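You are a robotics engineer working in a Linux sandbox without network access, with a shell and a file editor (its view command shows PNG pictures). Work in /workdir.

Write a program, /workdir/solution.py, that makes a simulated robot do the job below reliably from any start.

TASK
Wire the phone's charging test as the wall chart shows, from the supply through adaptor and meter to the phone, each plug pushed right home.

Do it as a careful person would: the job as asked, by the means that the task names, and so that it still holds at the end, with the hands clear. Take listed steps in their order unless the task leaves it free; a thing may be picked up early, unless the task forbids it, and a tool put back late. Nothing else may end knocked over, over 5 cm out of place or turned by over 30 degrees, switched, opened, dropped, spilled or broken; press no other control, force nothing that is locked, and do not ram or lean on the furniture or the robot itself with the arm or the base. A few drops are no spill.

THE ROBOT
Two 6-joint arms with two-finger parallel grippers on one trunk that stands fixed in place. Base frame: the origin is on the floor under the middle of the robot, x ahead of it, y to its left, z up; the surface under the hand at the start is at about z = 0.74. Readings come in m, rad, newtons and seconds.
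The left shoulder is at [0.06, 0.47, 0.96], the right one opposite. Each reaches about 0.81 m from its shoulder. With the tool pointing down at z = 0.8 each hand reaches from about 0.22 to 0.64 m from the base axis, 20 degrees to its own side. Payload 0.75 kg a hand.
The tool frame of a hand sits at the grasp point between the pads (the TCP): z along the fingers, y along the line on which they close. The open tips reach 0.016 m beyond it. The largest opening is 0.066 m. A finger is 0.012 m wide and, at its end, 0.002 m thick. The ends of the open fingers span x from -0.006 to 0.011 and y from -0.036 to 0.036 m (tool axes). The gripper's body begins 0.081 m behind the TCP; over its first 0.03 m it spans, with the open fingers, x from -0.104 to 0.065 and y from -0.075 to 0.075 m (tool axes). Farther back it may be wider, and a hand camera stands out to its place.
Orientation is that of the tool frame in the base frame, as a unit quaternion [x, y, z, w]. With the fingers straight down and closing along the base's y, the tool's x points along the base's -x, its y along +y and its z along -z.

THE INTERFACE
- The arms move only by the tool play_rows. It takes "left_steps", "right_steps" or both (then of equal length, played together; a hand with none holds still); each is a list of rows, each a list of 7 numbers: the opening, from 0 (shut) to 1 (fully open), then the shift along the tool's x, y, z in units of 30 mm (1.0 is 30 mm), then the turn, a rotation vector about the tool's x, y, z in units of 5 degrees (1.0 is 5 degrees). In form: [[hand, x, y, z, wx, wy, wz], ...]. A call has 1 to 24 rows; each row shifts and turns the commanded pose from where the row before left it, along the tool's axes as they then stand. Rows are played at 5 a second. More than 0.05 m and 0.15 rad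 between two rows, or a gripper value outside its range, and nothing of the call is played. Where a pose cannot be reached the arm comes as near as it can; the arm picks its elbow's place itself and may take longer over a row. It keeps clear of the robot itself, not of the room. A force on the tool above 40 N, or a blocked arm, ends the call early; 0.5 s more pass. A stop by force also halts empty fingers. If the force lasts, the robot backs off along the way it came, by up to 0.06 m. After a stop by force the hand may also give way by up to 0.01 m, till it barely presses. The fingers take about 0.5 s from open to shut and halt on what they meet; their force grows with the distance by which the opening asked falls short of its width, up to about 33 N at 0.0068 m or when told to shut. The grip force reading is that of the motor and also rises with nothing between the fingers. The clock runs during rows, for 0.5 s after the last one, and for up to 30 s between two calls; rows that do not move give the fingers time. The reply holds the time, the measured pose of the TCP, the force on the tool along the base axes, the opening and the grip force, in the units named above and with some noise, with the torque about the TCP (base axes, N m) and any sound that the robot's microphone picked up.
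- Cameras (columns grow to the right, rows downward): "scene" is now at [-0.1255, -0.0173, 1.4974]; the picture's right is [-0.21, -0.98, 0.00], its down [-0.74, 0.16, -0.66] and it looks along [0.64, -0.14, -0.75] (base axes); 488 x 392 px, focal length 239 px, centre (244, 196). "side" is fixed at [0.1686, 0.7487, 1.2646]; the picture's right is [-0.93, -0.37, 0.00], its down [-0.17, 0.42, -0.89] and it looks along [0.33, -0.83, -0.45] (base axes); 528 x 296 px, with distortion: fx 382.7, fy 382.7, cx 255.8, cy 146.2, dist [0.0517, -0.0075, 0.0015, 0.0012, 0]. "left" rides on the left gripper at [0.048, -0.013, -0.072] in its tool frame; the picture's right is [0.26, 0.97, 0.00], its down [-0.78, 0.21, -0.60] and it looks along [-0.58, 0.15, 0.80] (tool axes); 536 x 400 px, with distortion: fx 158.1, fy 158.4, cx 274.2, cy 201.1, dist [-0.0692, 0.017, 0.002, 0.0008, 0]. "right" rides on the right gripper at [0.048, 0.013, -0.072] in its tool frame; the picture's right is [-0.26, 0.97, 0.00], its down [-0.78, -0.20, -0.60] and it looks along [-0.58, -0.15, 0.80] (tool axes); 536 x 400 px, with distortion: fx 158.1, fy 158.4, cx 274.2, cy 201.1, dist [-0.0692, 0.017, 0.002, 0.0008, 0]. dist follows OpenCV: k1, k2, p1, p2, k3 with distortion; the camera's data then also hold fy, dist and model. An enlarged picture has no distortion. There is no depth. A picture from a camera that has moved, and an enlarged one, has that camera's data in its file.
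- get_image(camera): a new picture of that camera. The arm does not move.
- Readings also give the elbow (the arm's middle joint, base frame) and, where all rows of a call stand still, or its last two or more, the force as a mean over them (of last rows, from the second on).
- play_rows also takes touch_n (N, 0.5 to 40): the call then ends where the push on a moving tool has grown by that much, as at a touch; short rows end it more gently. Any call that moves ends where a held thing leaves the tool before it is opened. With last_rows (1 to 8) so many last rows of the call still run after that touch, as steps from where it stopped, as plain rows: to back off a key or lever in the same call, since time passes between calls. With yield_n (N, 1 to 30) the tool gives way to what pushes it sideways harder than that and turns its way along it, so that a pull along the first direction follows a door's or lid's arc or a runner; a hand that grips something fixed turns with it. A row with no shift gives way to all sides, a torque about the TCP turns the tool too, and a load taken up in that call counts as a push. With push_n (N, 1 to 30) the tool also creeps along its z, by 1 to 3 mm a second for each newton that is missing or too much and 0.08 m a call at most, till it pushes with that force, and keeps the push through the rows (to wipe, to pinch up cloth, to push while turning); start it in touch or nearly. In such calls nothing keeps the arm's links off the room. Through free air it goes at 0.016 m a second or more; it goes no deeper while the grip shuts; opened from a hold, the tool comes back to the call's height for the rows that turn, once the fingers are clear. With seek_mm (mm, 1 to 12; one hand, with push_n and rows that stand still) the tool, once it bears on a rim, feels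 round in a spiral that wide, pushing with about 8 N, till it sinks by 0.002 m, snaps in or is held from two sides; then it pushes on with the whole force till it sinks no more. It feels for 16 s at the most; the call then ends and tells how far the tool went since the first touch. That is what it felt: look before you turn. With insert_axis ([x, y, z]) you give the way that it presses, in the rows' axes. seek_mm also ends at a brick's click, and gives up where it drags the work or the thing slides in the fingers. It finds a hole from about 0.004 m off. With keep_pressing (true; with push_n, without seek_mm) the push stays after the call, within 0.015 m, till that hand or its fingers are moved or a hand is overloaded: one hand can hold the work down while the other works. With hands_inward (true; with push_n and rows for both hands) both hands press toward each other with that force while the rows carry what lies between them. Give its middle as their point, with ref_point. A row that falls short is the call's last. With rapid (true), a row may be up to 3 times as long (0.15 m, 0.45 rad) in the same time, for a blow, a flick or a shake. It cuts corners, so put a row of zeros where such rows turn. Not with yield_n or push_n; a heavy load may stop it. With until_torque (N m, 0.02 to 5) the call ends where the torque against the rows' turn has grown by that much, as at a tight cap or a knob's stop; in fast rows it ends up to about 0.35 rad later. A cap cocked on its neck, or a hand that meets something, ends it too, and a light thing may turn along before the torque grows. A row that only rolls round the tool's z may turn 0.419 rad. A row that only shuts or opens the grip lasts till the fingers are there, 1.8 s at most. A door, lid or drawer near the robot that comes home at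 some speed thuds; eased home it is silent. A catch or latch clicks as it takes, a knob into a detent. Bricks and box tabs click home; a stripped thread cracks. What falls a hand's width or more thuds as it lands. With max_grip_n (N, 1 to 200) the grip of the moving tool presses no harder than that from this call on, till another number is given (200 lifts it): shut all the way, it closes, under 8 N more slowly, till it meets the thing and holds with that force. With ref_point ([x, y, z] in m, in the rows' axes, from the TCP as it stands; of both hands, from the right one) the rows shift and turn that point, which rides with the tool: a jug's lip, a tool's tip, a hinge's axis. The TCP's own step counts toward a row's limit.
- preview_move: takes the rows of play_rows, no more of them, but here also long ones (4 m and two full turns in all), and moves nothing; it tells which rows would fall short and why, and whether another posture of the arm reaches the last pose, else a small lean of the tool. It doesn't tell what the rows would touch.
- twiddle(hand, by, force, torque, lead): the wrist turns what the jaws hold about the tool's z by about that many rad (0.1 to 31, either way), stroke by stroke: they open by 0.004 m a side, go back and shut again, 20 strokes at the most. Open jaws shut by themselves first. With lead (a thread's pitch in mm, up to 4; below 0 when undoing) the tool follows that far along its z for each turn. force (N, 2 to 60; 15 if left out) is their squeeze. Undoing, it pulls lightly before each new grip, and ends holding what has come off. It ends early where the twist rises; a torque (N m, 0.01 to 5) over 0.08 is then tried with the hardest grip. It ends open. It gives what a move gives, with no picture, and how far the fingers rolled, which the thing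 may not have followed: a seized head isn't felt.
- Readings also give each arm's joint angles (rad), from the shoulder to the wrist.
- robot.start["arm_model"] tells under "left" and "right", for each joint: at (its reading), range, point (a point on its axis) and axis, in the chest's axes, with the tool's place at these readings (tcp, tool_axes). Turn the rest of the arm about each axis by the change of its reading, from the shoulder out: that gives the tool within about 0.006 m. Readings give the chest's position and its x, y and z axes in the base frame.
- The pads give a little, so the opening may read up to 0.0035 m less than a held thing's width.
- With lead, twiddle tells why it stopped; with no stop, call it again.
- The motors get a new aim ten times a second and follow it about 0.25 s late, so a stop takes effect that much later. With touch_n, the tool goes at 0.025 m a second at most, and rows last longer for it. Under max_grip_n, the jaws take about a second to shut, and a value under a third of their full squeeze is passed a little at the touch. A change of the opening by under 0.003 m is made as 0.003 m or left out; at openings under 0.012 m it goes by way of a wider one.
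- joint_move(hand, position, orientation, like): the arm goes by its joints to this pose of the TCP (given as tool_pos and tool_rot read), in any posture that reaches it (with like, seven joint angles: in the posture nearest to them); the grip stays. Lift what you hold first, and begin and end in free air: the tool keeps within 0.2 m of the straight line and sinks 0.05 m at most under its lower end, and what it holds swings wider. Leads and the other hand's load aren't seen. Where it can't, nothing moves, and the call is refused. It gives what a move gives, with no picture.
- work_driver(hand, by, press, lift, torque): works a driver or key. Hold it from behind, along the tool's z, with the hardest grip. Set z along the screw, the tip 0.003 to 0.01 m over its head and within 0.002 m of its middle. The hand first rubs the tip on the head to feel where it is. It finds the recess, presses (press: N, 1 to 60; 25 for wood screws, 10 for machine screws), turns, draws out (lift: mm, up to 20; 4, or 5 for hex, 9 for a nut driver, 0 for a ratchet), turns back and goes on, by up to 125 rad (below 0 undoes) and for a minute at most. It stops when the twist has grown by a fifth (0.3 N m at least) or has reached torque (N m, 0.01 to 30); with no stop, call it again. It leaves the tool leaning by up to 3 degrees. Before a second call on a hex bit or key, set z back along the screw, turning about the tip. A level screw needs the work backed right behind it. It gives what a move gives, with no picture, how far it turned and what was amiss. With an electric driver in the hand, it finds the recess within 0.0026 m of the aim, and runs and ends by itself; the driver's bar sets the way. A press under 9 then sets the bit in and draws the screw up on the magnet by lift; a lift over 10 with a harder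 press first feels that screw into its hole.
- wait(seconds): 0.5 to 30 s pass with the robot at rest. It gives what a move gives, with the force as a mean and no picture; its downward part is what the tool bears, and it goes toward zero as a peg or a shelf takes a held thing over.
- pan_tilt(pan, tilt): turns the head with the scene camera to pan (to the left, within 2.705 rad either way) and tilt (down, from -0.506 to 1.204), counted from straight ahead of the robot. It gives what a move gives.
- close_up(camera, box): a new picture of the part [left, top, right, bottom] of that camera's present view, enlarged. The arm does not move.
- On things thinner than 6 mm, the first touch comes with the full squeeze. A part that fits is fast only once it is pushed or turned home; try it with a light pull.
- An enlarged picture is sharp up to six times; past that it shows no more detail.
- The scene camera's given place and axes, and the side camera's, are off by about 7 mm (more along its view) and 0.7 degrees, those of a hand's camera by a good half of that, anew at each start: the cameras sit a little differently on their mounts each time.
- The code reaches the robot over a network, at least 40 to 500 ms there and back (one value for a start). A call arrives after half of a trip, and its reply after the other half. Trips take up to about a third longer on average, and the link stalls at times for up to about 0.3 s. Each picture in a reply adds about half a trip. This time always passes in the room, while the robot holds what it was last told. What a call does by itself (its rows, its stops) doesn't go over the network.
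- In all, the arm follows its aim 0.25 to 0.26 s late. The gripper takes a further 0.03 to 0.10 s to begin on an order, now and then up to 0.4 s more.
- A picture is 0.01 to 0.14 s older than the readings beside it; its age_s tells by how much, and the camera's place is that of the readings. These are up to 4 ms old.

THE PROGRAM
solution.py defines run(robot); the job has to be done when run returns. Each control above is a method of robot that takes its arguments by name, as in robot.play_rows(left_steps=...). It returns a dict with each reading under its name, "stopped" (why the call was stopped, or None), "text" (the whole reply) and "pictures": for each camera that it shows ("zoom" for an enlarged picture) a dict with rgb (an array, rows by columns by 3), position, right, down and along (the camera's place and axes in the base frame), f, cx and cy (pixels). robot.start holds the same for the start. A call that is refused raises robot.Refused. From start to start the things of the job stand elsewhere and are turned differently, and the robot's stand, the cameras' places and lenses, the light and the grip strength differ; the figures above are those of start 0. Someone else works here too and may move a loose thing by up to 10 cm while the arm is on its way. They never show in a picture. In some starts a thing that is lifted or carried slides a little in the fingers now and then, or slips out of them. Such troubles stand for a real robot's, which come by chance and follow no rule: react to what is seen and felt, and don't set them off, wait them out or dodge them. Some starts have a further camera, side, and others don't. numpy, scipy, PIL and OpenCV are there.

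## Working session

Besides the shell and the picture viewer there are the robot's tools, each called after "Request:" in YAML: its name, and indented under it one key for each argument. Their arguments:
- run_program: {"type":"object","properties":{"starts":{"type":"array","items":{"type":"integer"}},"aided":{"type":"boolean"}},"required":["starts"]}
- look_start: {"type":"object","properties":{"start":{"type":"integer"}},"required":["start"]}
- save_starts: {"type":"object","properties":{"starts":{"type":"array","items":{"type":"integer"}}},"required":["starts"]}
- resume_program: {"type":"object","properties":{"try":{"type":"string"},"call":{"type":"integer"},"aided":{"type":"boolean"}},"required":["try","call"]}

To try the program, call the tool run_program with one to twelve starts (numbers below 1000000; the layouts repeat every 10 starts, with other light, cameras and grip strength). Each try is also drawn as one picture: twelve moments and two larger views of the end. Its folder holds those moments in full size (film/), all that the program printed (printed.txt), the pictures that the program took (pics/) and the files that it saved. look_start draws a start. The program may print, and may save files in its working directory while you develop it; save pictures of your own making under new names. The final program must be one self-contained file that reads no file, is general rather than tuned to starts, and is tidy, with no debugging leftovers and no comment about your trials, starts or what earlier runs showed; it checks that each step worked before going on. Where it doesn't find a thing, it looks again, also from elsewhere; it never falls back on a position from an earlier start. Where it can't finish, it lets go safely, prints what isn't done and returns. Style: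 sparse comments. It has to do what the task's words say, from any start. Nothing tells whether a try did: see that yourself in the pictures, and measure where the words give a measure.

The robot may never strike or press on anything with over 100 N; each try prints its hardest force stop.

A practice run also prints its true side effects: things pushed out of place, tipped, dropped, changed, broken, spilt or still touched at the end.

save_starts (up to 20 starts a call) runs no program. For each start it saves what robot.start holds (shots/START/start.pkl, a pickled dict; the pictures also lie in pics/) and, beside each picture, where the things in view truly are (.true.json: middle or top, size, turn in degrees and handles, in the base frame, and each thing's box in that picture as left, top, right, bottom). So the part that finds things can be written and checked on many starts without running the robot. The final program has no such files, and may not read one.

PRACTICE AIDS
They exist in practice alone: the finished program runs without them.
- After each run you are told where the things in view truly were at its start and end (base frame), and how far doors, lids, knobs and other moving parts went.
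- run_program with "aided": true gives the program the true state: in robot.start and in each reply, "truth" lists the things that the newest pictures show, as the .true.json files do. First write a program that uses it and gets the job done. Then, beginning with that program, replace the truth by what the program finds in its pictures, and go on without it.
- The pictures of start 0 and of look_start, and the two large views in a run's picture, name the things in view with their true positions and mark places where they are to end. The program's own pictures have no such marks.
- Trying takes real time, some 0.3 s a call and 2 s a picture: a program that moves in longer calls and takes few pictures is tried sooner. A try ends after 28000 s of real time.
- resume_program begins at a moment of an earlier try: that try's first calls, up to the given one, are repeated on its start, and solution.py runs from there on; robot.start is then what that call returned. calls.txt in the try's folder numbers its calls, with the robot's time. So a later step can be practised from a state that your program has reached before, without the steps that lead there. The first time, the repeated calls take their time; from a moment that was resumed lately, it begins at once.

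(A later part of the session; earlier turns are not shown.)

```bash
cd /workdir; cat dev/p6_hand.py
```

```text
# ---------------------------------------------------------------- a hand with its camera

PAD = MM * np.array([3.7, 0, 15.5])
ROLLS = ((0, 0, 0), (22, 0, 0), (-22, 0, 0), (45, 0, 0))
SPOTS = plane(*[np.arange(-10, 11) * 0.2 * MM] * 2, 0)[..., :2].reshape(-1, 2)
SLIPS = ((0, 0, 0), (0, 20, 0), (0, -20, 0), (25, 0, 0), (-25, 0, 0))


class Hold:
    """A way of taking a plug. The fingers lean by pitch; where they come twisted against the plug, they turn it
    straight as they close. `taken` and `held` are its poses in the tool's frame before and after that."""

    def __init__(self, cost, pitch, twist=0, flip=0):
        self.cost, self.twist = cost + (twist / 45) ** 2 + abs(twist) / 200, twist * DEG
        self.taken, self.held = (inv(GRIP_POINT @ pose(-axes @ PAD, axes))
                                 for axes in (tool_axes(pitch * DEG, yaw * DEG) for yaw in (flip + twist, flip)))

    def opening(self, plug):
        return plug.width / np.cos(self.twist) + 0.016 + 0.016 * abs(np.tan(self.twist))


class Hand(Arm):
    """Poses here are as the joints read them, which is up to some centimetres and degrees off the truth.
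    So every aim is taken from the hand's own camera."""

    def __init__(self, robot, side):
        super().__init__(robot, side)
        self.camera = Camera(robot, side, self)
        self.off_place, self.off_axes = np.zeros(3), np.eye(3)
        self.colour = self.plug = self.step = self.place = None
        self.meant = self.seen = self.held = None

    def reading(self, tool):
        """What the joints are expected to read when the tool truly has this pose."""
        return pose(tool[:3, 3] + self.off_place, self.off_axes @ tool[:3, :3])

    @property
    def truly(self):
        return pose(self.pose[:3, 3] - self.off_place, self.off_axes.T @ self.pose[:3, :3])

    def stand_over(self, x, y, pitch=0.0):
        self.jump(self.posture_for(pose((x, y, 0.94), tool_axes(pitch)), (0.8, 0.4, 1.4, 0, 1.3, 0.8)))

    def calibrate(self):
        """Finds how the camera sits on the hand from where it sees the finger tips."""
        camera = self.camera
        for x, y in ((0.33, 0.16), (0.30, 0.22), (0.34, 0.10), (0.28, 0.14)):
            self.stand_over(x, self.sign * y)
            self.grip(0.04)
            view = camera.zoom(carry(self.pose, PAD), 0.45)
            fit = search([view], Fingers(self.gap), inv(camera.mount), spread(4, 0.4, camera.mount), 8, COARSE)
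            sketch("fingers", view, fit, fit.state)  #dbg
            if fit.support()[0] > 0.5:
                camera.mount = inv(fit.pose)
                break
        self.jump(self.rest)

    # ---- picking up and putting down

    def sight(self, view, guess, depth):
        """The fit of a loose plug whose distance from the camera may be off by depth."""
        along_view = np.r_[depth * unit(carry(inv(guess), view.pose[:3, 3])), 0, 0, 0]
        doubt = np.c_[spread(3, (*self.plug.tilt_doubt, 8), GRIP_POINT), along_view]
        return find_plug(view, self.colour, self.plug, inv(view.pose) @ guess, doubt, ROLLS)

    def to_grasp(self, view, fit, expected):
        """The pose by which to take a sighted plug. A rolled test plug is left to the fingers to set straight."""
        sketch("sight", view, fit, ((view.pose @ fit.pose)[:3, 3] - expected[:3, 3]) / MM, rotvec(inv(expected) @ view.pose @ fit.pose) / DEG, fit.size / MM)  #dbg
        if fit.support()[0] < self.plug.least_support:
            raise Setback("the %s is not where it was" % self.plug)
        seen = view.pose @ fit.pose
        if seen[:3, 0] @ expected[:3, 0] < np.cos(35 * DEG) or abs(seen[2, 3] - expected[2, 3]) > 0.035:
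            raise Setback("the %s has moved" % self.plug)
        _, aside, up = seen[:3, :3].T @ self.off_axes[:, 2]
        roll, most = np.arctan2(aside, up), self.plug.most_roll
        return seen @ pose(axes=rot((np.clip(roll, -most, most) - roll) * X))

    def grasp(self, colour, plug, place, hold, posture):
        """Takes the plug, or the piece of cord, that the head camera has seen at place."""
        camera, taken = self.camera, hold.taken
        self.colour, self.plug, self.opening = colour, plug, hold.opening(plug)
        lying = self.reading(place @ inv(taken)) @ taken
        hover = self.posture_for(shifted(lying @ pose(-0.012 * rot(hold.twist * Z)[:, 0]) @ inv(taken), 0.06 * Z), posture)
        self.jump(np.r_[self.rest[:3], hover[3:]])
        self.follow(self.sweep(hover, self.forward(hover)[0][:3, 3] + (-0.04, 0, 0.14)), 0.035)

        view = camera.hide_fingers(camera.zoom(lying[:3, 3], 0.6))
        guesses = [guess for middle in Overview([view], lying[:3, 3], (0.08, 0.08)).matches(plug, colour)
                   for guess in either_way(middle, plug) if guess[:3, 0] @ lying[:3, 0] > 0.8 and apart(guess, lying) < plug.stray]
        fits = [self.sight(view, guess, 10 * MM) for guess in sorted(guesses, key=partial(apart, lying))[:2]]
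        if all(fit.support()[0] < plug.least_support + 0.15 for fit in fits):
            fits.append(self.sight(view, lying, 10 * MM))
        lying = self.to_grasp(view, max(fits, key=lambda fit: fit.merit), lying)
        self.go(lying @ pose((-0.004, 0, 0.032)) @ inv(taken))
        for _ in range(4):
            self.arrive(lying @ pose(0.015 * Z) @ inv(taken), -Z, 0.015)
            view = camera.hide_fingers(camera.zoom(carry(lying, -0.015 * X), 0.42))
            lying = self.to_grasp(view, self.sight(view, lying, 4 * MM), lying)
            off = step_of(inv(lying) @ self.pose @ taken)
            note("PREGRASP", off[:3] / MM, off[3:] / DEG)  #dbg
            if np.abs(off[:2]).max() < 3 * MM and np.abs(off[3:]).max() < 5 * DEG:
                break
        self.settle(*(lying @ pose((height - plug.height / 2) * Z) @ inv(taken) for height in plug.grip_heights))
        self.grip(0)
        note("gap", self.gap / MM, self.force)  #dbg
        if not -2.8 * MM < self.gap - plug.width < 1.6 * MM:
            raise Setback("the fingers have not closed on the %s" % plug)
        self.meant = self.seen = self.held = hold.held
        self.off_place = self.pose[:3, 3] - (place @ inv(taken))[:3, 3]

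    def lift(self):
        self.go(shifted(self.pose, (-0.005, 0, 0.03)), pace=0.01)

    def lay(self, tool, posture):
        """Sets down what is held, with the tool truly at this pose."""
        goal = self.reading(tool)
        self.follow(self.sweep(self.posture_for(shifted(goal, 0.03 * Z), posture)), 0.015)
        self.settle(*(shifted(goal, height * MM * Z) for height in (10, 5, 1)))

    def let_go(self):
        """Opens, draws back along the fingers and leaves the scene."""
        self.held = None
        for height in (0.13, 0.06, 0.2):
            try:
                self.grip(max(self.opening, self.gap + 0.012))
                if self.pose[2, 3] < TABLE + 0.12:
                    self.follow([self.solve(self.pose @ pose((-0.005, 0, -0.03)), self.q, strict=False)], 0.02)
                above = np.minimum(self.pose[:3, 3] + (-0.04, 0, height), (1, 1, 1.1))
                return self.follow(self.sweep(np.r_[self.rest[:3], self.q[3:]], above), 0.035)
            except Setback as setback:
                print(setback)

    def see_held(self, view=None):
        """Finds how the plug lies in the fingers; it may have slid or turned."""
        plug, mount, fresh = self.plug, self.camera.mount, view is None
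        view = view or self.camera.zoom(carry(self.pose, PAD), 0.45)
        if self.gap < plug.width - 3 * MM:
            self.held = None
            raise Setback("the plug has slipped out")
        fingers = [Solid(body) for body in Fingers(self.gap).bodies[:2]]
        plug.screen = lambda points: np.any([body.hides(carry(mount, points), mount[:3, 3]) for body in fingers], 0)
        start, fits = inv(mount) @ self.seen, []
        if not fresh:
            doubt = spread((0.7, 0.2, 0.4), (0.5, 2, 0.5), GRIP_POINT)
            fits = [Fit([view], plug, start, doubt, reaches) for reaches in ((1.5, 1.2, 1.2), (6, 4, 2, 1.2))]
        if all(fit.support()[0] < 0.74 for fit in fits):
            fits.append(search([view], plug, start, spread((3, 0.5, 2), (1.5, 7, 2), GRIP_POINT), 5, COARSE))
        fit = max(fits, key=lambda fit: fit.score)
        if fit.support()[0] < 0.74:
            other = find_plug(view, self.colour, plug, start, spread((5, 1, 3), (6, 9, 2), GRIP_POINT), SLIPS)
            fit = other if other.merit > fit.merit + 4 else fit
        plug.screen = None
        change = step_of(inv(self.seen) @ mount @ fit.pose)  #dbg
        sketch("held", view, fit, change[:3] / MM, change[3:] / DEG)  #dbg
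        if fit.support()[0] < 0.6:
            raise Setback("the plug does not lie well in the fingers")
        self.seen = self.held = mount @ fit.pose
        if plug is TEST:
            self.held = self.seen @ pose(axes=rot(np.arctan2(self.seen[1, 2], self.seen[1, 1]) * X))

    # ---- plugging in

    @property
    def socket(self):
        return self.place @ self.step.mouth

    def tool_for(self, depth, aside=(0, 0), socket=None):
        """The tool's pose with the pin's tip so deep in the socket."""
        socket = self.socket if socket is None else socket
        return socket @ pose((depth - self.plug.pin, *aside)) @ inv(self.held)

    def look(self, mm=1.2, deg=0.3):
        """Finds plug and device in one picture. Gives the shift and turn of the pin's tip from the socket's mouth."""
        camera, plug, device, far = self.camera, self.plug, self.step.device, mm > 4
        view = camera.zoom(carry(self.socket, 0.01 * Z), 0.75) if far else camera.zoom(carry(self.pose, PAD + 0.01 * X), 0.55)
        self.see_held(view)
        camera.hide_fingers(view)
        for part in (plug.body, plug.sleeve, plug.cord, plug.metal):
            view.hide(carry(inv(camera.mount) @ self.seen, part.corners), 0.004)
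        fit = find_device(view, device, self.place, spread(mm, deg, self.step.mouth), 8 if far else 3, COARSE if far else COARSE[1:])
        change = step_of(inv(self.socket) @ view.pose @ fit.pose @ self.step.mouth)  #dbg
        sketch("device", view, fit, change[:3] / MM, change[3:] / DEG, fit.support(self.step.label))  #dbg
        if fit.support()[0] < 0.3:
            raise Setback("the %s is not seen from the hand" % device.name)
        self.place = view.pose @ fit.pose
        off = step_of(inv(self.socket) @ self.pose @ self.held @ pose(plug.pin * X))
        keep(self, view)  #dbg
        note("OFF", off[:3] / MM, off[3:] / DEG, self.force)  #dbg
        return off

    def bring(self, step, posture, check_room):
        """Carries the plug to a place before the socket."""
        self.step = step
        truly = self.place = step.device.pose
        tool = self.tool_for(-0.04, (0, 0.07))
        self.place = self.reading(tool) @ inv(tool) @ truly
        self.follow(self.sweep(self.posture_for(self.reading(tool), posture), self.pose[:3, 3] + (-0.008, 0, 0.045)), 0.02)
        self.look(12, 3)
        check_room()
        self.go(self.tool_for(-0.035))
        self.arrive(self.tool_for(-0.018), self.socket[:3, 0])
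        self.look(3, 1.5)
        tool = truly @ inv(self.place) @ self.pose
        self.off_place, self.off_axes = self.pose[:3, 3] - tool[:3, 3], self.pose[:3, :3] @ tool[:3, :3].T

    def tap(self, socket, depth, newtons):
        """Draws back, then goes straight to this depth and presses."""
        goal = self.tool_for(depth, socket=socket)
        start, end = self.posture_for(self.tool_for(min(depth, 0) - 6 * MM, socket=socket)), self.posture_for(goal)
        way = np.sign(end - start)
        back, ahead = self.sag - way * self.FRICTION, self.sag + way * self.FRICTION
        run_up = way * np.maximum(0.4 * np.abs(end - start), self.FRICTION)
        aims = [(self.aim + start + back) / 2, start + back, start - run_up + back, start - run_up + back,
                start - run_up / 2 + ahead, start + ahead]
        aims += [start + (end - start) * share + ahead for share in (0.25, 0.5, 0.7, 0.85, 0.95, 1)]
        if newtons:
            aims += [self.pressing(goal, newtons * share * socket[:3, 0], self.held[:3, 3], way) for share in (0.3, 0.7, 1)]
        if not self.play(aims, None if newtons else end):
            raise Setback("the %s hand met something" % self.side)

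    def push_home(self, off):
        """Pushes along the pin, harder step by step, until the plug snaps in or is seen to be right in."""
        axis, pin = self.socket[:3, 0], self.plug.pin
        way = np.sign(np.linalg.solve(self.forward(self.q)[1], np.r_[axis, 0, 0, 0]))
        self.robot.snapped = False
        for newtons in (8, 11, 14, 17, 20, 23, 26, 29):
            goal = self.tool_for(min(off[0] + 3 * MM, pin + MM))
            through = self.ease_to(self.pressing(goal, newtons * axis, self.held[:3, 3], way))
            note("PUSH", newtons)  #dbg
            off = self.look()
            astray = np.abs(off[1:3]).max() > 2.5 * MM or off[0] < (2.5 if newtons >= 20 else 1) * MM
            home = not astray and off[0] > pin - (3 if self.robot.snapped else 0.7) * MM and (self.robot.snapped or newtons > 20)
            if home or astray or not through or abs(self.force @ axis) > 36:
                break
        self.relax()
        return home

    def plug_in(self, check_room):
        """The pin's tip sticks where it lands and the joints scatter by more than the socket's play,
        so the plug is tapped against the socket until it enters. The aim averages the misses
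        and shuns the spots where the pin has met the face."""
        aimed, touching, play = self.socket, False, self.plug.play
        hole = np.exp(-0.5 * np.sum(((SPOTS - 0.2 * MM) / (0.7 * MM)) ** 2, 1))
        enters = np.exp(-np.sum(((SPOTS[:, None] - SPOTS) / play) ** 4, -1))
        for count in range(1, 25):
            check_room()
            depth, target = 2 * MM if touching else -3.5 * MM, pose((0, *SPOTS[np.argmax(enters @ hole)]))
            commanded = self.tool_for(depth, socket=aimed @ target)
            self.tap(aimed @ target, depth, 5 * touching)
            note("TAP", touching, target[1:3, 3] / MM)  #dbg
            off = self.look(1.2, 0.3 if touching else 0.5)
            miss = step_of(inv(aimed) @ commanded @ inv(self.pose) @ self.socket)
            if touching:
                entered = off[0] > 1.5 * MM and np.abs(off[1:3]).max() < 2 * MM
                if (entered or np.all(np.abs(off[1:3] - target[1:3, 3]) < play)) and self.push_home(off):
                    return
                sight = unit(carry(inv(self.socket), self.camera.pose[:3, 3]))
                landed = off[:3] - sight * np.clip(off[0] - 0.3 * MM, -MM, 2.5 * MM) / sight[0]
                hole = hole * (1 - 0.7 * enters[np.linalg.norm(SPOTS - landed[1:], axis=1).argmin()] * (landed[0] > -0.5 * MM))
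                miss[:3] = max(-landed[0], 0) - 0.1 * MM, *(miss[1:3] + off[1:3] - landed[1:])
            aimed = aimed @ nudge(miss * max(1 / count, 0.4))
            touching = touching or (count > 1 and np.abs(off[1:3]).max() < 2.5 * MM)
        raise Setback("the plug does not go in")

    def press_in(self, step):
        """Pushes home a plug that was taken where it sat in its socket."""
        self.step, self.place = step, self.pose @ self.held @ pose(2 * MM * X) @ inv(step.mouth)
        return self.push_home(self.look(4, 1.5))
```

```bash
cd /workdir; cat dev/p7_job.py; cat dev/p9_dbg.py; cat dev/build.sh
```

```text
# ---------------------------------------------------------------- the job

WIRING = [("black", TEST, "supply", "-"), ("black", TEST, "adaptor", "-"),
          ("red", TEST, "supply", "+"), ("red", TEST, "adaptor", "+"),
          ("white", WIDE, "adaptor", "OUT"), ("white", NARROW, "meter", "IN"),
          ("green", WIDE, "meter", "OUT"), ("green", NARROW, "phone", "IN")]
TRIES = 12
DECK_FRONT, DECK_TOP = 0.18, 0.83
HAND = np.array([(x, y, z) for x in np.linspace(-0.104, 0.065, 12) for y in np.linspace(-0.075, 0.075, 9)
                 for z in (-0.081, -0.111)] + [(0.05, y, z) for y in (-0.04, 0.04) for z in (-0.06, -0.15, -0.2)])
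Plan = namedtuple("Plan", "cost hand lying hold first target last")


class Step:
    """One plug and the socket that it belongs in."""

    def __init__(self, colour, plug, device, label):
        self.colour, self.plug, self.device, self.label = colour, plug, device, label
        self.mouth, self.done, self.tries, self.clearings = pose(device.sockets[label]), False, 0, 0

    @property
    def socket(self):
        return self.device.pose @ self.mouth

    def __str__(self):
        return "%s %s into %s %s" % (self.colour, self.plug, self.device.name, self.label)


class Job:
    def __init__(self, robot):
        self.robot = robot
        self.hands = [Hand(robot, "left"), Hand(robot, "right")]
        self.scene = Camera(robot, "scene")
        self.devices = {device.name: device for device in make_devices()}
        self.steps = [Step(colour, plug, self.devices[name], label) for colour, plug, name, label in WIRING]
        self.table, self.tried = None, []

    # ---- getting ready

    def get_ready(self):
        for pan, tilt in ((0.0, 0.8), (0.12, 0.9), (-0.12, 0.7), (0.0, 0.95)):
            try:
                for hand in self.hands:
                    hand.jump(hand.rest)
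                self.survey(pan, tilt)
                for hand in self.hands:
                    hand.calibrate()
                return True
            except Setback as setback:
                note("SETBACK", setback)  #dbg
                print(setback)
        return False

    def survey(self, pan, tilt):
        """Finds the devices with the head camera, and levels that camera by the adaptor."""
        self.robot.pan_tilt(pan=pan, tilt=tilt)
        wide = View(self.robot.get_image(camera="scene")["pictures"]["scene"])
        self.scene.mount = wide.pose
        grid = plane(np.arange(0.3, 0.8, 0.004), np.arange(-0.6, 0.6, 0.004), TABLE + 0.05)
        blue = cv2.blur(sample(paint_share(wide, "blue"), wide.pixels(carry(inv(wide.pose), grid))), (38, 30))
        row = pose(grid[blue >= 0.97 * blue.max()].mean(0) - (0.035, 0, 0.05))
        doubt = spread((20, 12, 0), (0, 0, 4))
        for name, aside in (("adaptor", 0), ("meter", -0.194), ("supply", 0.19), ("phone", -0.358)):
            device, guess = self.devices[name], row @ pose(aside * Y)
            view = self.scene.zoom(carry(guess, (0.04, 0, 0.05)), 0.19)
            loose = np.hstack([doubt, spread((4, 4, 6), 0.5, inv(guess) @ view.pose) * (name == "adaptor")])
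            fit = find_device(view, device, guess, loose, 8, (10, 8, 6, 4, 3, 2, 1.5))
            sketch(name, view, fit, (view.pose @ fit.pose)[:3, 3], guess[:3, 3])  #dbg
            if fit.support()[0] < 0.35:
                raise Setback("the %s is not found" % name)
            device.pose = levelled(view.pose @ fit.pose, TABLE)
            if name == "adaptor":
                self.scene.mount = device.pose @ inv(fit.pose)
                row, doubt = device.pose, spread((6, 8, 1), (0.2, 0.2, 1))

    # ---- finding plugs

    def obstacles(self):
        """Frame and corners of the deck, the devices and the plugs that are in."""
        return ([(np.eye(4), (0.05, -0.7, 0.7), (DECK_FRONT, 0.7, DECK_TOP))]
                + [(device.pose, device.low, device.high) for device in self.devices.values()]
                + [(step.socket, (-0.035, -0.006, -0.003), (0, 0.006, 0.003)) for step in self.steps if step.done])

    def overview(self, views, y, reach):
        for view, (frame, low, high) in product(views, self.obstacles()):
            view.hide(carry(inv(view.pose) @ frame, list(product(*zip(low, high)))), 0.005)
        return Overview(views, (0.39, y, TABLE + 4 * MM), (0.2, reach))

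    def lead(self, colour):
        return [step for step in self.steps if step.colour == colour]

    def lead_middle(self, colour):
        return np.mean([carry(step.socket, -0.085 * X) for step in self.lead(colour)], 0)

    def spot(self, step, table, depth=1):
        """The poses of the loose plugs that suit this step; their height may be off by depth (mm)."""
        kinds = [TEST] if step.plug is TEST else [WIDE, NARROW]
        doubt, plugs = spread((3, 2, depth), (3, 3, 8), GRIP_POINT), []
        for middle in table.matches(kinds[-1], step.colour)[:4]:
            view = table.view_at(middle[:3, 3])
            fit, kind = max(((find_plug(view, step.colour, kind, inv(view.pose) @ either_way(middle, kind)[0], doubt, ROLLS), kind)
                             for kind in kinds), key=lambda pair: pair[0].support()[0])
            sketch("spot", view, fit, table.scores[:4], kind.kind, (view.pose @ fit.pose)[:3, 3], heading(view.pose @ fit.pose) / DEG)  #dbg
            if fit.support()[0] > 0.66 and all(apart(middle, other) > 0.015 for other, _, _ in plugs):
                plugs.append((middle, kind, levelled(view.pose @ fit.pose, TABLE + kind.height / 2)))
            if len(plugs) == sum(not other.done for other in self.lead(step.colour)):
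                break
        return [place for _, kind, place in plugs if kind is step.plug]

    def look_over(self, step, *asides):
        y = self.lead_middle(step.colour)[1]
        views = [self.scene.zoom(np.array([0.385, y + aside, TABLE]), 0.21) for aside in asides]
        self.table = self.overview(views, y, max(asides) + 0.2)

    def find(self, step):
        """Looks in the head's overview, then farther to the sides, then with a hand from above."""
        found = self.spot(step, self.table)
        picture(self, step, found)  #dbg
        if not found:
            self.look_over(step, -0.38, -0.12, 0.12, 0.38)
            found = self.spot(step, self.table)
        if found:
            return found
        y = self.lead_middle(step.colour)[1] + (0, 0.1, -0.1)[step.tries % 3]
        hand = self.hands[int(y < 0)]
        try:
            hand.stand_over(0.36, y, -15 * DEG)
            view = hand.camera.hide_fingers(hand.camera.zoom(np.array([0.36, y, TABLE]), 0.9))
            return self.spot(step, self.overview([view], y, 0.25), 6)
        finally:
            hand.jump(hand.rest)

    def hindrance(self, step, place):
        """The colour of another lead that lies where the fingers would close on this plug, or None."""
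        area, colour = max((self.table.beside(step.plug, place, other.colour), other.colour)
                           for other in self.steps if other.colour != step.colour)
        note("beside", colour, area)  #dbg
        return colour if area > 30 else None

    def cord_pieces(self, colour, near):
        """Pieces of a lead's cord that lie in the open, those nearest to a point first."""
        pieces = [either_way(levelled(middle, TABLE + CORD.height / 2), CORD)[0] for middle in self.table.matches(CORD, colour)
                  if all(apart(middle, step.socket) > 0.1 for step in self.lead(colour) if step.done)]
        return sorted(pieces, key=lambda piece: np.linalg.norm(carry(piece, -CORD.length / 2 * X) - near))

    def free_places(self, step):
        """Bare places on the mat, before the lead's two sockets, at which to lay its plug."""
        middle, places = self.lead_middle(step.colour), self.table.places + 0.015 * X
        bare = cv2.blur(self.table.paint("mat"), (30, 44))
        worth = bare - np.sum(((places - middle)[..., :2] / (0.12, 0.25)) ** 2, -1)
        peaks = np.argwhere(worth >= cv2.dilate(worth, np.ones((9, 9), np.uint8)))
        best = [places[i, j] for i, j in sorted(peaks, key=lambda k: -worth[tuple(k)])[:2]] + [middle, middle - 0.03 * X]
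        return [pose((x, y, TABLE + step.plug.height / 2), step.socket[:3, :3]) for x, y, _ in best]

    def seated(self, step):
        """The pose of the plug that the head sees in this step's socket, or None."""
        view = self.scene.zoom(carry(step.socket, 0.01 * Z), 0.16)
        device = find_device(view, step.device, step.device.pose, spread(1.5, 0.2, step.mouth), 2)
        socket = device.pose @ step.mouth
        fit = find_plug(view, step.colour, step.plug, socket, spread((4, 0.5, 0.3), (1, 1, 1), GRIP_POINT), ROLLS[:1])
        middle = view.pixels(carry(fit.pose, np.outer(np.linspace(-0.9, -0.1, 9) * step.plug.length, X)))
        painted = sample(paint_share(view, step.colour), middle).mean()
        sketch("seated", view, fit, painted, (inv(socket) @ fit.pose)[:3, 3] / MM, device.support())  #dbg
        return step.device.pose @ inv(device.pose) @ fit.pose if fit.support()[0] + painted > 1.1 else None

    def is_home(self, step):
        seated = self.seated(step)
        return seated is not None and (inv(step.socket) @ seated)[0, 3] > -2.5 * MM

    # ---- planning

    def clearance(self, tool, gap=0.03):
        points, gaps = carry(tool, np.vstack([HAND] + Fingers(gap).bodies)), []
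        for frame, low, high in self.obstacles():
            local = carry(inv(frame), points)
            gaps.append(np.maximum(low - local, local - high).max(1).min())
        return min(gaps)

    @staticmethod
    def strain(arm, q):
        """Grows near the stretched arm, the straight wrist and the joints' limits."""
        margin = np.minimum(q - arm.limits[:, 0], arm.limits[:, 1] - q)[[1, 3, 4, 5]]
        return 4 * max(0, 1.1 - q[2]) ** 2 + 20 * max(0, 0.4 - abs(q[4])) ** 2 + 5 * np.sum(np.maximum(0, 0.6 - margin) ** 2)

    def onward(self, hand, first, tool):
        """Cost and posture for each way of going on from posture first to this pose of the tool."""
        ways = []
        for last in hand.postures(hand.reading(tool)):
            a, b, c = (hand.forward(q)[0] for q in (first, (first + last) / 2, last))
            detour = np.linalg.norm([rotvec(inv(a) @ b), rotvec(inv(b) @ c), rotvec(inv(a) @ c)], axis=1) @ (1, 1, -1)
            if first[4] * last[4] > 0 and abs(last[4]) > 0.12 and detour < 0.8:
                ways.append((self.strain(hand, last) + 0.15 * abs(first[3] - last[3]) + 0.03 * abs(last[3]), last))
        return ways

    def best_plan(self, plug, moves, holds, margin=0.0):
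        """The best way of making one of the moves (cost, from, to) and going on by a margin, or None."""
        options = [(hold.cost + cost + apart(lying, target), hold, lying, target) for hold in holds for cost, lying, target in moves]
        best = None
        for cost, hold, lying, target in sorted(options, key=lambda option: option[0]):
            if best and best.cost < cost:
                break
            grasp, end = lying @ inv(hold.taken), target @ inv(hold.held)
            if self.clearance(grasp, hold.opening(plug)) < 5 * MM or self.clearance(end, 0.02) < 3 * MM:
                continue
            for hand in self.hands:
                for first in hand.postures(hand.reading(grasp)):
                    for more, last in self.onward(hand, first, target @ pose(margin * X) @ inv(hold.held)):
                        total = cost + 0.5 * self.strain(hand, first) + more
                        if abs(first[4]) > 0.12 and (not best or total < best.cost):
                            best = Plan(total, hand, lying, hold, first, target, last)
        return best

    def wariness(self, place):
        """A cost for taking hold where that has been tried before."""
        return sum(apart(place, other) < 0.015 for other in self.tried)

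    def has_slack(self, colour, piece, target):
        """Whether a piece of cord can go to target without pulling at the lead's plugs that are in."""
        ends = [step.socket @ pose(-0.035 * X) for step in self.lead(colour) if step.done]
        return sum(apart(target, end) for end in ends) < max(0.23, sum(apart(piece, end) for end in ends))

    # ---- making a plug ready to be taken

    def shift(self, colour, thing, moves):
        """Takes a plug or a piece of cord any way that is possible and lays it elsewhere. False if there is no way."""
        if thing is CORD:
            holds = [Hold(abs(pitch) / 80, pitch, 0, flip) for pitch in (0, 20, -20, 35) for flip in (0, 180)]
            moves = [move for move in moves if self.has_slack(colour, *move[1:])]
        else:
            holds = [Hold(abs(pitch - 25) / 80, pitch, twist, flip) for pitch in (50, 40, 25, 10, -5, -20)
                     for twist in (0, 25, -25, 45, -45) for flip in (0, 180)]
        plan = self.best_plan(thing, [(cost + self.wariness(lying), lying, target) for cost, lying, target in moves], holds)
        if plan:
            hand, off_place = plan.hand, plan.hand.off_place
            self.tried.append(plan.lying)
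            note("plan", plan.hand.side, "shift-%s-%s" % (colour, str(thing)[:4]), plan.cost, plan.hold.held[:3, 0], plan.hold.twist / DEG, plan.first, plan.last, plan.lying[:3, 3], heading(plan.lying) / DEG, plan.target[:3, 3], heading(plan.target) / DEG)  #dbg
            try:
                hand.grasp(colour, thing, plan.lying, plan.hold, plan.first)
                hand.lift()
                hand.lay(plan.target @ inv(hand.held), plan.last)
            finally:
                hand.off_place = off_place
                hand.let_go()
        return plan is not None

    def clear_away(self, colour, place):
        """Lifts another lead's cord off the plug that lies at place."""
        grip, moves = (place @ GRIP_POINT), []
        for piece, aside in product(self.cord_pieces(colour, grip[:3, 3])[:6], (0.045, -0.045)):
            distance = apart(piece @ GRIP_POINT, grip)
            if distance < 0.075:
                moves.append((20 * distance + (aside * (inv(piece) @ grip)[1, 3] > 0), piece, piece @ pose(aside * Y)))
        return self.shift(colour, CORD, moves)

    def tow(self, step, place):
        """Takes the plug that lies at place by its cord to a free place, and turns it as far as can be done."""
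        cord, moves = self.table.trace(place @ pose(-(step.plug.length + 0.008) * X), step.colour, 18), []
        pieces = [piece for piece in self.cord_pieces(step.colour, cord[2])
                  if np.linalg.norm(cord - carry(piece, -CORD.length / 2 * X), axis=1).min() < 5 * MM]
        for piece, free, share in product(pieces[:8:2], self.free_places(step)[::2], (1, 0.5, 0)):
            turn = heading(inv(place) @ free)
            target = pose(free[:3, 3], rot(share * turn * Z)) @ pose(-place[:3, 3]) @ piece
            moves.append((10 * apart(piece, place) + (1 - share) * abs(turn), piece, target))
        return self.shift(step.colour, CORD, moves)

    def lay_out(self, step, found):
        """Lays an awkwardly lying plug straight."""
        moves = [(0.3 * rank, place, free) for place in found for rank, free in enumerate(self.free_places(step))]
        if not (self.shift(step.colour, step.plug, moves) or any(self.tow(step, place) for place in found)):
            raise Setback("there is no way to take the plug")

    def gather(self, step):
        """Draws the outlying part of a lead, whose plug is not in sight, to the middle."""
        middle = self.lead_middle(step.colour)
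        moves = [(-apart(piece, pose(middle)), piece, shifted(piece, np.clip(middle - piece[:3, 3], -0.08, 0.08) * (1, 1, 0)))
                 for piece in self.cord_pieces(step.colour, middle)[-8:]]
        if not self.shift(step.colour, CORD, moves):
            raise Setback("the plug is not found")

    # ---- plugging in

    def put_back(self, hand, step):
        """Lays a plug that has not gone in down on the mat."""
        hand.go(hand.pose @ hand.held @ pose(-(step.plug.pin + 0.01) * X) @ inv(hand.held), pace=0.004)
        for place in self.free_places(step):
            tool = place @ inv(hand.meant)
            for _, posture in self.onward(hand, hand.q, tool):
                if self.clearance(tool) > 5 * MM:
                    return hand.lay(tool, posture)
        x, _, z = carry(hand.truly, PAD)
        hand.lay(shifted(hand.truly, (min(step.socket[0, 3] - 0.08 - x, 0), 0, TABLE + 6 * MM - z)), hand.q)

    def insert(self, step, plan, seated):
        hand = plan.hand
        note("plan", hand.side, "%.0f/%.0f" % (np.arcsin(plan.hold.held[2, 0]) / DEG, plan.hold.twist / DEG), plan.cost, plan.first, plan.last)  #dbg

        def check_room():
            if self.clearance(step.socket @ inv(hand.held), hand.gap) < 0 or hand.held[2, 0] < np.sin(10 * DEG):
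                raise Setback("the plug has shifted too far in the fingers")

        try:
            hand.grasp(step.colour, step.plug, plan.lying, plan.hold, plan.first)
            if not seated:
                hand.lift()
            hand.see_held()
            if not seated:
                hand.bring(step, plan.last, check_room)
            if not (seated and hand.press_in(step)):
                hand.plug_in(check_room)
        except Setback:
            if hand.held is not None:
                self.put_back(hand, step)
            raise
        finally:
            hand.let_go()
        step.done = self.is_home(step)

    def connect(self, step):
        """Puts the step's plug in, or does something that brings this nearer."""
        best = (40, 35, 45)[(step.tries - 1) % 3]
        holds = [Hold(abs(pitch - best) / 40, pitch, twist) for twist in (0, 15, -15, 30, -30) for pitch in range(25, 55, 5)]
        self.look_over(step, -0.14, 0.14)
        seated = self.seated(step) if step.tries > 1 else None
        plan = None if seated is None else self.best_plan(step.plug, [(0, seated, step.socket)], holds[:6], 0.012)
        if plan:
            return self.insert(step, plan, True)
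        found = self.find(step)
        if not found:
            return self.gather(step)
        hindrances = [self.hindrance(step, place) for place in found]
        if not all(hindrances):
            found = [place for place, colour in zip(found, hindrances) if not colour]
        elif step.clearings < 3:
            step.clearings += 1
            if (step.clearings != 2 and self.clear_away(hindrances[0], found[0])) or self.tow(step, found[0]):
                return
        leftmost = max(place[1, 3] for place in found)
        plan = self.best_plan(step.plug, [(6 * (leftmost - place[1, 3]), place, step.socket) for place in found], holds, 0.012)
        return self.insert(step, plan, False) if plan else self.lay_out(step, found)

    def next_step(self):
        """The first step that is open. At the end, and after a plug has popped, all plugs are looked over first."""
        if self.robot.popped or all(step.done or step.tries >= TRIES for step in self.steps):
            note("===== check")  #dbg
            self.robot.popped = False
            for step in self.steps:
                step.done = step.done and self.is_home(step)
        return next((step for step in self.steps if not step.done and step.tries < TRIES), None)

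    def wire(self):
        for step in iter(self.next_step, None):
            step.tries += 1
            note("=====", step.colour, step.plug.kind, step.device.name, step.label)  #dbg
            try:
                self.connect(step)
            except Setback as setback:
                note("SETBACK", setback)  #dbg
                print("%s: %s" % (step, setback))


def run(robot):
    robot = watch(robot)  #dbg
    job = Job(Link(robot))
    if job.get_ready():
        job.wire()
    left = [str(step) for step in job.steps if not step.done]
    print("Not done: " + "; ".join(left) if left else "All eight plugs are home.")


import pickle as _pk, time as _time, os as _os
np.set_printoptions(precision=2, suppress=True, linewidth=200)
_S = dict(n=0, k=0, log=open("log.txt", "w") if _os.path.basename(_os.getcwd()) != "workdir" else open("/tmp/log.txt", "w"), clock=0, calls=[])


def _fmt(x):
    if isinstance(x, (float, np.floating)):
        return "%.3g" % x
    if isinstance(x, np.ndarray) and x.dtype.kind == "f":
        big = np.abs(x).max() if x.size else 0
        return "[" + " ".join(("%.1f" if big > 3.5 else "%.2f" if big > 0.8 else "%.3f") % v for v in x.ravel()) + "]"
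    if isinstance(x, (tuple, list)):
        return "(" + " ".join(_fmt(v) for v in x) + ")"
    return str(x)


def note(*a):
    print("[%d]" % _S["n"], *[_fmt(x) for x in a], file=_S["log"], flush=True)


def record(arm, reply, q, expected):
    _S["calls"].append(dict(n=_S["n"], side=arm.side, aim=arm.aim, q=q, expected=expected, way=arm.way, sag=arm.sag, command=arm.command, stopped=reply["stopped"],
                            **{k: np.array(reply[arm.side + "_" + k]) for k in ("wrist_force", "wrist_torque", "tool_pos", "tool_rot", "opening")}))
    _pk.dump(_S["calls"], open("moves.pkl", "wb"))


def sketch(name, view, fit, *a):
    _S["k"] += 1
    note("#%d" % _S["k"], name, fit and fit.support(), *a)
    im = (255 * (view.rgb[..., ::-1] / 255.0) ** 0.75).astype(np.uint8)
    im = np.ascontiguousarray(np.where(view.hidden[..., None] > 0, (im * 0.85 + np.array([30, 0, 20])).astype(np.uint8), im))
    if fit:
        for u, g in zip(np.vstack([v.pixels(at) for v, at in fit.drawn] + [np.zeros((0, 2))]), fit.agreement):
            if np.abs(u).max() < 3000:
                cv2.circle(im, (int(u[0] * 8), int(u[1] * 8)), 6, (255, 255, 0) if g > 0.35 else (255, 0, 255), -1, cv2.LINE_AA, 3)
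    cv2.imwrite("s%03d_%s.jpg" % (_S["k"], name), im, [cv2.IMWRITE_JPEG_QUALITY, 88])


def picture(job, step, found):
    ov = job.table
    im = np.zeros(ov.source.shape + (3,), np.uint8)
    for k, (v, uv) in enumerate(zip(ov.views, ov.pixels)):
        im[ov.source == k] = sample(v.rgb, uv)[ov.source == k]
    im = np.ascontiguousarray(np.where(ov.seen[..., None], im, im // 3)[::-1, ::-1, ::-1])

    def px(p):
        ij = (np.asarray(p)[:2] - ov.places[0, 0, :2]) / ov.CELL
        return int(round(ov.source.shape[1] - 1 - ij[1])), int(round(ov.source.shape[0] - 1 - ij[0]))
    for T in found:
        cv2.arrowedLine(im, px(carry(T, 0.016 * X)), px(carry(T, 0.03 * X)), (255, 255, 0), 1, tipLength=0.5)
    cv2.putText(im, "%d %s %s" % (_S["n"], step.colour, step.device.name), (3, 280), 0, 0.5, (255, 255, 255))
    cv2.imwrite("t%04d.jpg" % _S["n"], im, [cv2.IMWRITE_JPEG_QUALITY, 92])


def keep(hand, view):
    _S.setdefault("looks", []).append(dict(n=_S["n"], side=hand.side, mount=hand.camera.mount, pose=hand.pose, seen=hand.seen, held=hand.held, place=hand.place, gap=hand.gap,
                                           device=hand.step.device.name, label=hand.step.label, kind=hand.plug.kind, colour=hand.colour, snapped=hand.robot.snapped))
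    _pk.dump(_S["looks"], open("looks.pkl", "wb"))


class watch:
    def __init__(self, robot):
        self._r, self.start, self.Refused = robot, robot.start, robot.Refused

    def __getattr__(self, name):
        def call(**kw):
            r = getattr(self._r, name)(**kw)
            _S["n"] += 1
            _S["clock"] = r.get("clock", _S["clock"])
            extra = [l for l in r["text"].split("\n") if l and not l.startswith(("left", "right", "chest", "head", "clock", "stops so far"))]
            if extra and name in ("play_rows", "joint_move", "wait"):
                note("TEXT", extra)
            return r
        return call
#!/bin/bash
cd /workdir
if [ "$1" = final ]; then cat dev/p[1-8]_*.py | grep -v '#dbg' > solution.py; else cat dev/p[1-9]_*.py > solution.py; fi
python3 -m py_compile solution.py && wc -l solution.py
```

```bash
cd /workdir; cat dev/show.sh; dev/show.sh 021_start23 150 700 '=====|SETBACK|plan|sight|gap|spot|beside|held ' 200 | head -120
```

```text
#!/bin/bash
awk -v a=$2 -v b=$3 '{n=substr($1,2)+0} n>=a&&n<=b' runs/$1/log.txt | grep -E "${4:-OFF|PUSH|plan|gap}" | cut -c1-${5:-150}
[151] gap 9.9 [2.8 -5.6 0.8]
[153] #82 held (0.87 99) [0.34 -0.00 0.91] [-0.54 -0.90 -0.10]
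[155] #83 held (0.863 97) [0.400 -0.043 -0.166] [0.032 0.121 -0.278]
[158] #85 held (0.824 98) [-0.293 -0.017 0.530] [0.05 -0.95 0.14]
[160] #87 held (0.824 99) [-0.009 -0.027 0.072] [-0.004 -0.089 -0.024]
[162] #89 held (0.818 97) [0.149 0.089 0.116] [0.06 -1.91 0.27]
[164] #91 held (0.815 97) [-0.014 0.058 -0.040] [0.037 0.159 0.114]
[166] #93 held (0.838 96) [0.023 0.077 -0.022] [0.029 0.052 0.158]
[168] #95 held (0.848 97) [-0.012 0.085 -0.042] [-0.001 0.116 0.142]
[170] #97 held (0.85 97) [0.004 0.030 -0.005] [0.002 0.014 0.081]
[172] #99 held (0.855 97) [-0.133 -0.017 0.010] [-0.072 0.176 0.042]
[178] ===== white wide adaptor OUT
[180] #102 spot (0.901 131) (1.13 1.12) narrow [0.368 -0.097 0.744] -37
[180] #103 spot (0.861 134) (1.13 1.12) wide [0.467 0.075 0.744] -26.7
[180] beside red 60.2
[180] plan left shift-red-cord 1.25 [-1.00 0.00 0.00] 0 [0.79 0.82 1.35 0.06 0.92 0.68] [0.71 0.76 1.48 0.07 0.85 0.59] [0.421 0.095 0.742] -12 [0.430 0.139 0.742] -12
[184] #104 sight (0.841 80) [-3.1 -6.2 -4.6] [4.1 1.1 -6.4] [-0.350]
[187] #105 sight (0.778 80) [-5.5 2.1 17.0] [-0.0 0.3 3.9] [0.045]
[189] #106 sight (0.797 80) [0.30 -0.71 -2.63] [45.0 1.7 -3.5] [-0.80]
[194] gap 2.2 [-6.0 7.9 0.2]
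[203] ===== white wide adaptor OUT
[206] #108 spot (0.848 126) (1.13 1.12) narrow [0.366 -0.099 0.744] -59.5
[206] #109 spot (0.705 132) (1.13 1.12) wide [0.460 0.095 0.744] -49.8
[206] beside red 69
[206] plan left shift-white-cord 1.99 [0.94 -0.00 0.34] 0 [0.84 0.67 1.75 -0.46 0.46 -1.98] [1.03 0.86 1.33 -0.39 0.72 -1.91] [0.432 0.127 0.742] -12 [0.406 0.011 0.742] -12
[210] #110 sight (0.981 80) [-14.6 -5.7 24.5] [4.0 1.1 -9.6] [0.054]
[213] #111 sight (0.971 80) [0.47 1.89 1.44] [0.00 -0.11 1.23] [-0.118]
[220] gap 2.6 [0.30 -1.10 0.40]
[227] TEXT (stopped in row 6 (left hand): the held thing left the tool; the commanded pose is now the measured one)
[230] ===== white wide adaptor OUT
[233] #113 spot (0.88 124) (1.13 1.09) narrow [0.366 -0.099 0.744] -80.2
[233] #114 spot (0.77 135) (1.13 1.09) narrow [0.432 -0.010 0.741] -120
[237] #115 spot (0.893 124) (1.13 1.1 0.873 0.834) narrow [0.365 -0.099 0.744] -81
[237] #116 spot (0.758 135) (1.13 1.1 0.873 0.834) narrow [0.432 -0.010 0.741] -120
[239] #117 spot (0.719 110) (1.09 0.899 0.812 0.765) wide [0.443 -0.032 0.741] -118
[239] #118 spot (0.529 126) (1.09 0.899 0.812 0.765) wide [0.210 -0.054 0.741] 99.4
[239] #119 spot (0.9 74) (1.09 0.899 0.812 0.765) narrow [0.375 -0.117 0.749] -81.3
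[240] beside black 0.173
[240] plan left shift-white-wide 2.37 [-0.91 0.00 0.42] 45 [0.85 0.96 1.15 0.30 0.57 -0.50] [1.03 0.89 1.27 -0.52 0.81 1.51] [0.443 -0.032 0.744] -118 [0.422 0.026 0.744] 0.287
[244] #120 sight (0.762 125) [-21.6 19.9 10.9] [-50.5 23.4 6.5] []
[248] SETBACK out of the left hand's reach
[248] ===== white wide adaptor OUT
[251] #122 spot (0.887 124) (1.13 1.09) narrow [0.365 -0.099 0.744] -80.4
[251] #123 spot (0.775 135) (1.13 1.09) narrow [0.432 -0.010 0.741] -120
[255] #124 spot (0.891 124) (1.13 1.1 0.876 0.836) narrow [0.365 -0.099 0.744] -81.1
[255] #125 spot (0.757 135) (1.13 1.1 0.876 0.836) narrow [0.432 -0.010 0.741] -120
[257] #126 spot (0.969 131) (1.13 1 0.755) narrow [0.385 -0.104 0.742] -74.3
[257] #127 spot (0.779 81) (1.13 1 0.755) narrow [0.442 -0.006 0.738] -123
[258] plan left shift-white-cord 0.525 [0.94 -0.00 0.34] 0 [0.94 0.65 1.78 -0.54 0.55 -1.61] [0.97 0.87 1.31 -0.40 0.78 -1.77] [0.393 0.124 0.742] 0 [0.434 0.044 0.742] 0
[262] #128 sight (0.992 80) [-1.1 -0.5 11.7] [4.2 0.1 -5.6] [-2.45]
[265] #129 sight (0.975 80) [-0.17 2.02 -0.22] [0.0 -0.1 6.9] [-2.40]
[267] #130 sight (0.966 80) [0.11 -0.85 -0.21] [-0.00 -0.05 -2.88] [-2.44]
[272] gap 2.6 [4.5 -7.1 -0.4]
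[282] ===== white wide adaptor OUT
[285] #132 spot (0.886 125) (1.14 1.06) narrow [0.366 -0.098 0.744] -70.9
[285] #133 spot (0.835 133) (1.14 1.06) wide [0.445 -0.015 0.741] -156
[285] beside black 2.53
[285] plan right shift-white-wide 2.53 [0.98 -0.00 -0.17] 0 [0.88 1.06 0.83 -0.09 1.09 0.49] [0.82 1.10 0.75 0.13 1.41 -2.35] [0.445 -0.015 0.744] -156 [0.433 -0.042 0.744] 0.287
[289] #134 sight (0.969 109) [1.9 -4.3 2.7] [43.5 13.7 -6.3] []
[292] #135 sight (0.874 128) [0.5 6.7 5.9] [19.6 2.1 -1.0] []
[294] #136 sight (0.884 128) [0.43 1.39 1.56] [19.8 0.5 -0.1] []
[297] gap 14.7 [3.7 6.1 0.2]
[299] TEXT (stopped in row 16 (right hand): the held thing left the tool; the commanded pose is now the measured one)
[303] SETBACK the right hand met something
[303] ===== white wide adaptor OUT
[306] #138 spot (0.883 130) (1.14 1.13) wide [0.452 -0.012 0.744] -140
[306] #139 spot (0.902 124) (1.14 1.13) narrow [0.366 -0.098 0.744] -76.3
[306] beside black 4.44
[306] plan right shift-white-wide 4.2 [0.98 -0.00 -0.17] 0 [0.87 1.09 0.77 -0.03 1.10 0.19] [0.84 1.15 0.66 0.13 1.45 -2.33] [0.452 -0.012 0.744] -140 [0.432 -0.031 0.744] 0.287
[310] #140 sight (0.967 110) [0.1 -7.8 3.9] [72.6 24.4 -3.3] []
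[313] #141 sight (0.853 125) [-2.2 13.1 4.3] [49.1 2.5 -0.7] []
[315] #142 sight (0.863 127) [-0.57 1.29 0.36] [48.9 0.5 -0.2] []
[318] gap 8.3 [1.20 2.80 0.20]
[322] SETBACK the fingers have not closed on the wide plug
[322] ===== white wide adaptor OUT
[325] #144 spot (0.895 124) (1.13 1.13) narrow [0.366 -0.098 0.744] -76.7
[325] #145 spot (0.958 136) (1.13 1.13) wide [0.457 -0.013 0.740] -124
[325] beside black 6.35
[325] plan right shift-white-wide 5.88 [0.98 -0.00 -0.17] -25 [0.88 1.11 0.73 -0.06 1.13 0.36] [0.88 1.08 0.80 0.14 1.37 -2.30] [0.457 -0.013 0.744] -124 [0.404 -0.023 0.744] 0.287
[329] #146 sight (0.948 122) [-1.4 -4.8 2.3] [84.5 15.5 -15.8] []
[332] #147 sight (0.585 125) [-5.9 10.5 6.9] [-30.0 1.4 -0.3] []
[336] SETBACK the wide plug is not where it was
[336] ===== white wide adaptor OUT
[339] #149 spot (0.889 124) (1.13 1.13) narrow [0.366 -0.098 0.744] -76.5
[339] #150 spot (0.953 136) (1.13 1.13) wide [0.457 -0.013 0.740] -124
[339] beside black 6.33
[339] plan right shift-white-wide 6.88 [0.98 -0.00 -0.17] -25 [0.88 1.11 0.73 -0.06 1.13 0.36] [0.88 1.08 0.80 0.14 1.37 -2.30] [0.457 -0.013 0.744] -124 [0.404 -0.023 0.744] 0.287
[343] #151 sight (0.953 122) [0.1 -4.9 4.2] [84.5 15.5 -16.0] []
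[346] #152 sight (0.556 117) [-6.0 9.4 4.6] [-30.3 0.9 -0.1] []
[350] SETBACK the wide plug is not where it was
[350] ===== white wide adaptor OUT
[353] #154 spot (0.903 124) (1.13 1.13) narrow [0.366 -0.098 0.744] -76.6
[353] #155 spot (0.843 131) (1.13 1.13) wide [0.456 -0.012 0.744] -140
[353] beside black 5.51
[353] plan right shift-white-wide 7.4 [0.98 -0.00 -0.17] 0 [0.86 1.11 0.75 -0.03 1.12 0.18] [0.88 1.08 0.80 0.14 1.37 -2.30] [0.456 -0.012 0.744] -140 [0.404 -0.023 0.744] 0.287
[357] #156 sight (0.959 122) [-0.2 -7.4 1.6] [81.3 26.8 -3.3] []
[360] #157 sight (0.581 128) [5.0 15.6 -0.6] [-37.7 6.3 2.3] []
[364] SETBACK the wide plug is not where it was
[364] ===== white wide adaptor OUT
[367] #159 spot (0.902 124) (1.13 1.13) narrow [0.366 -0.098 0.744] -76.5
[367] #160 spot (0.956 136) (1.13 1.13) wide [0.457 -0.013 0.740] -124
[367] beside black 6.32
[367] plan right shift-white-wide 8.88 [0.98 -0.00 -0.17] -25 [0.88 1.11 0.73 -0.06 1.13 0.36] [0.88 1.08 0.80 0.14 1.37 -2.30] [0.457 -0.013 0.744] -124 [0.404 -0.023 0.744] 0.287
[371] #161 sight (0.95 122) [-2.0 -5.3 1.7] [84.3 15.7 -15.7] []
[374] #162 sight (0.542 120) [-4.0 10.8 6.5] [-29.6 1.9 0.0] []
[378] SETBACK the wide plug is not where it was
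[378] ===== white wide adaptor OUT
[381] #164 spot (0.886 124) (1.13 1.13) narrow [0.366 -0.098 0.744] -76.6
[381] #165 spot (0.955 136) (1.13 1.13) wide [0.457 -0.013 0.740] -124
[381] beside black 6.34
[381] plan right shift-white-wide 9.88 [0.98 -0.00 -0.17] -25 [0.88 1.11 0.73 -0.06 1.13 0.36] [0.88 1.08 0.80 0.14 1.37 -2.30] [0.457 -0.013 0.744] -124 [0.404 -0.023 0.744] 0.287
[385] #166 sight (0.937 122) [-0.6 -4.9 3.2] [84.5 16.1 -16.4] []
[388] #167 sight (0.531 121) [-7.3 10.4 5.9] [-31.0 -0.1 -0.4] []
[392] SETBACK the wide plug is not where it was
[392] ===== white wide adaptor OUT
[395] #169 spot (0.897 124) (1.13 1.13) narrow [0.366 -0.098 0.744] -76.4
[395] #170 spot (0.953 136) (1.13 1.13) wide [0.457 -0.013 0.740] -125
[395] beside black 6.35
[395] plan right shift-white-wide 10.9 [0.98 -0.00 -0.17] -25 [0.88 1.11 0.73 -0.06 1.13 0.37] [0.88 1.08 0.80 0.14 1.37 -2.30] [0.457 -0.013 0.744] -125 [0.404 -0.023 0.744] 0.287
[399] #171 sight (0.936 122) [-1.1 -5.8 2.1] [84.4 15.3 -15.7] []
```

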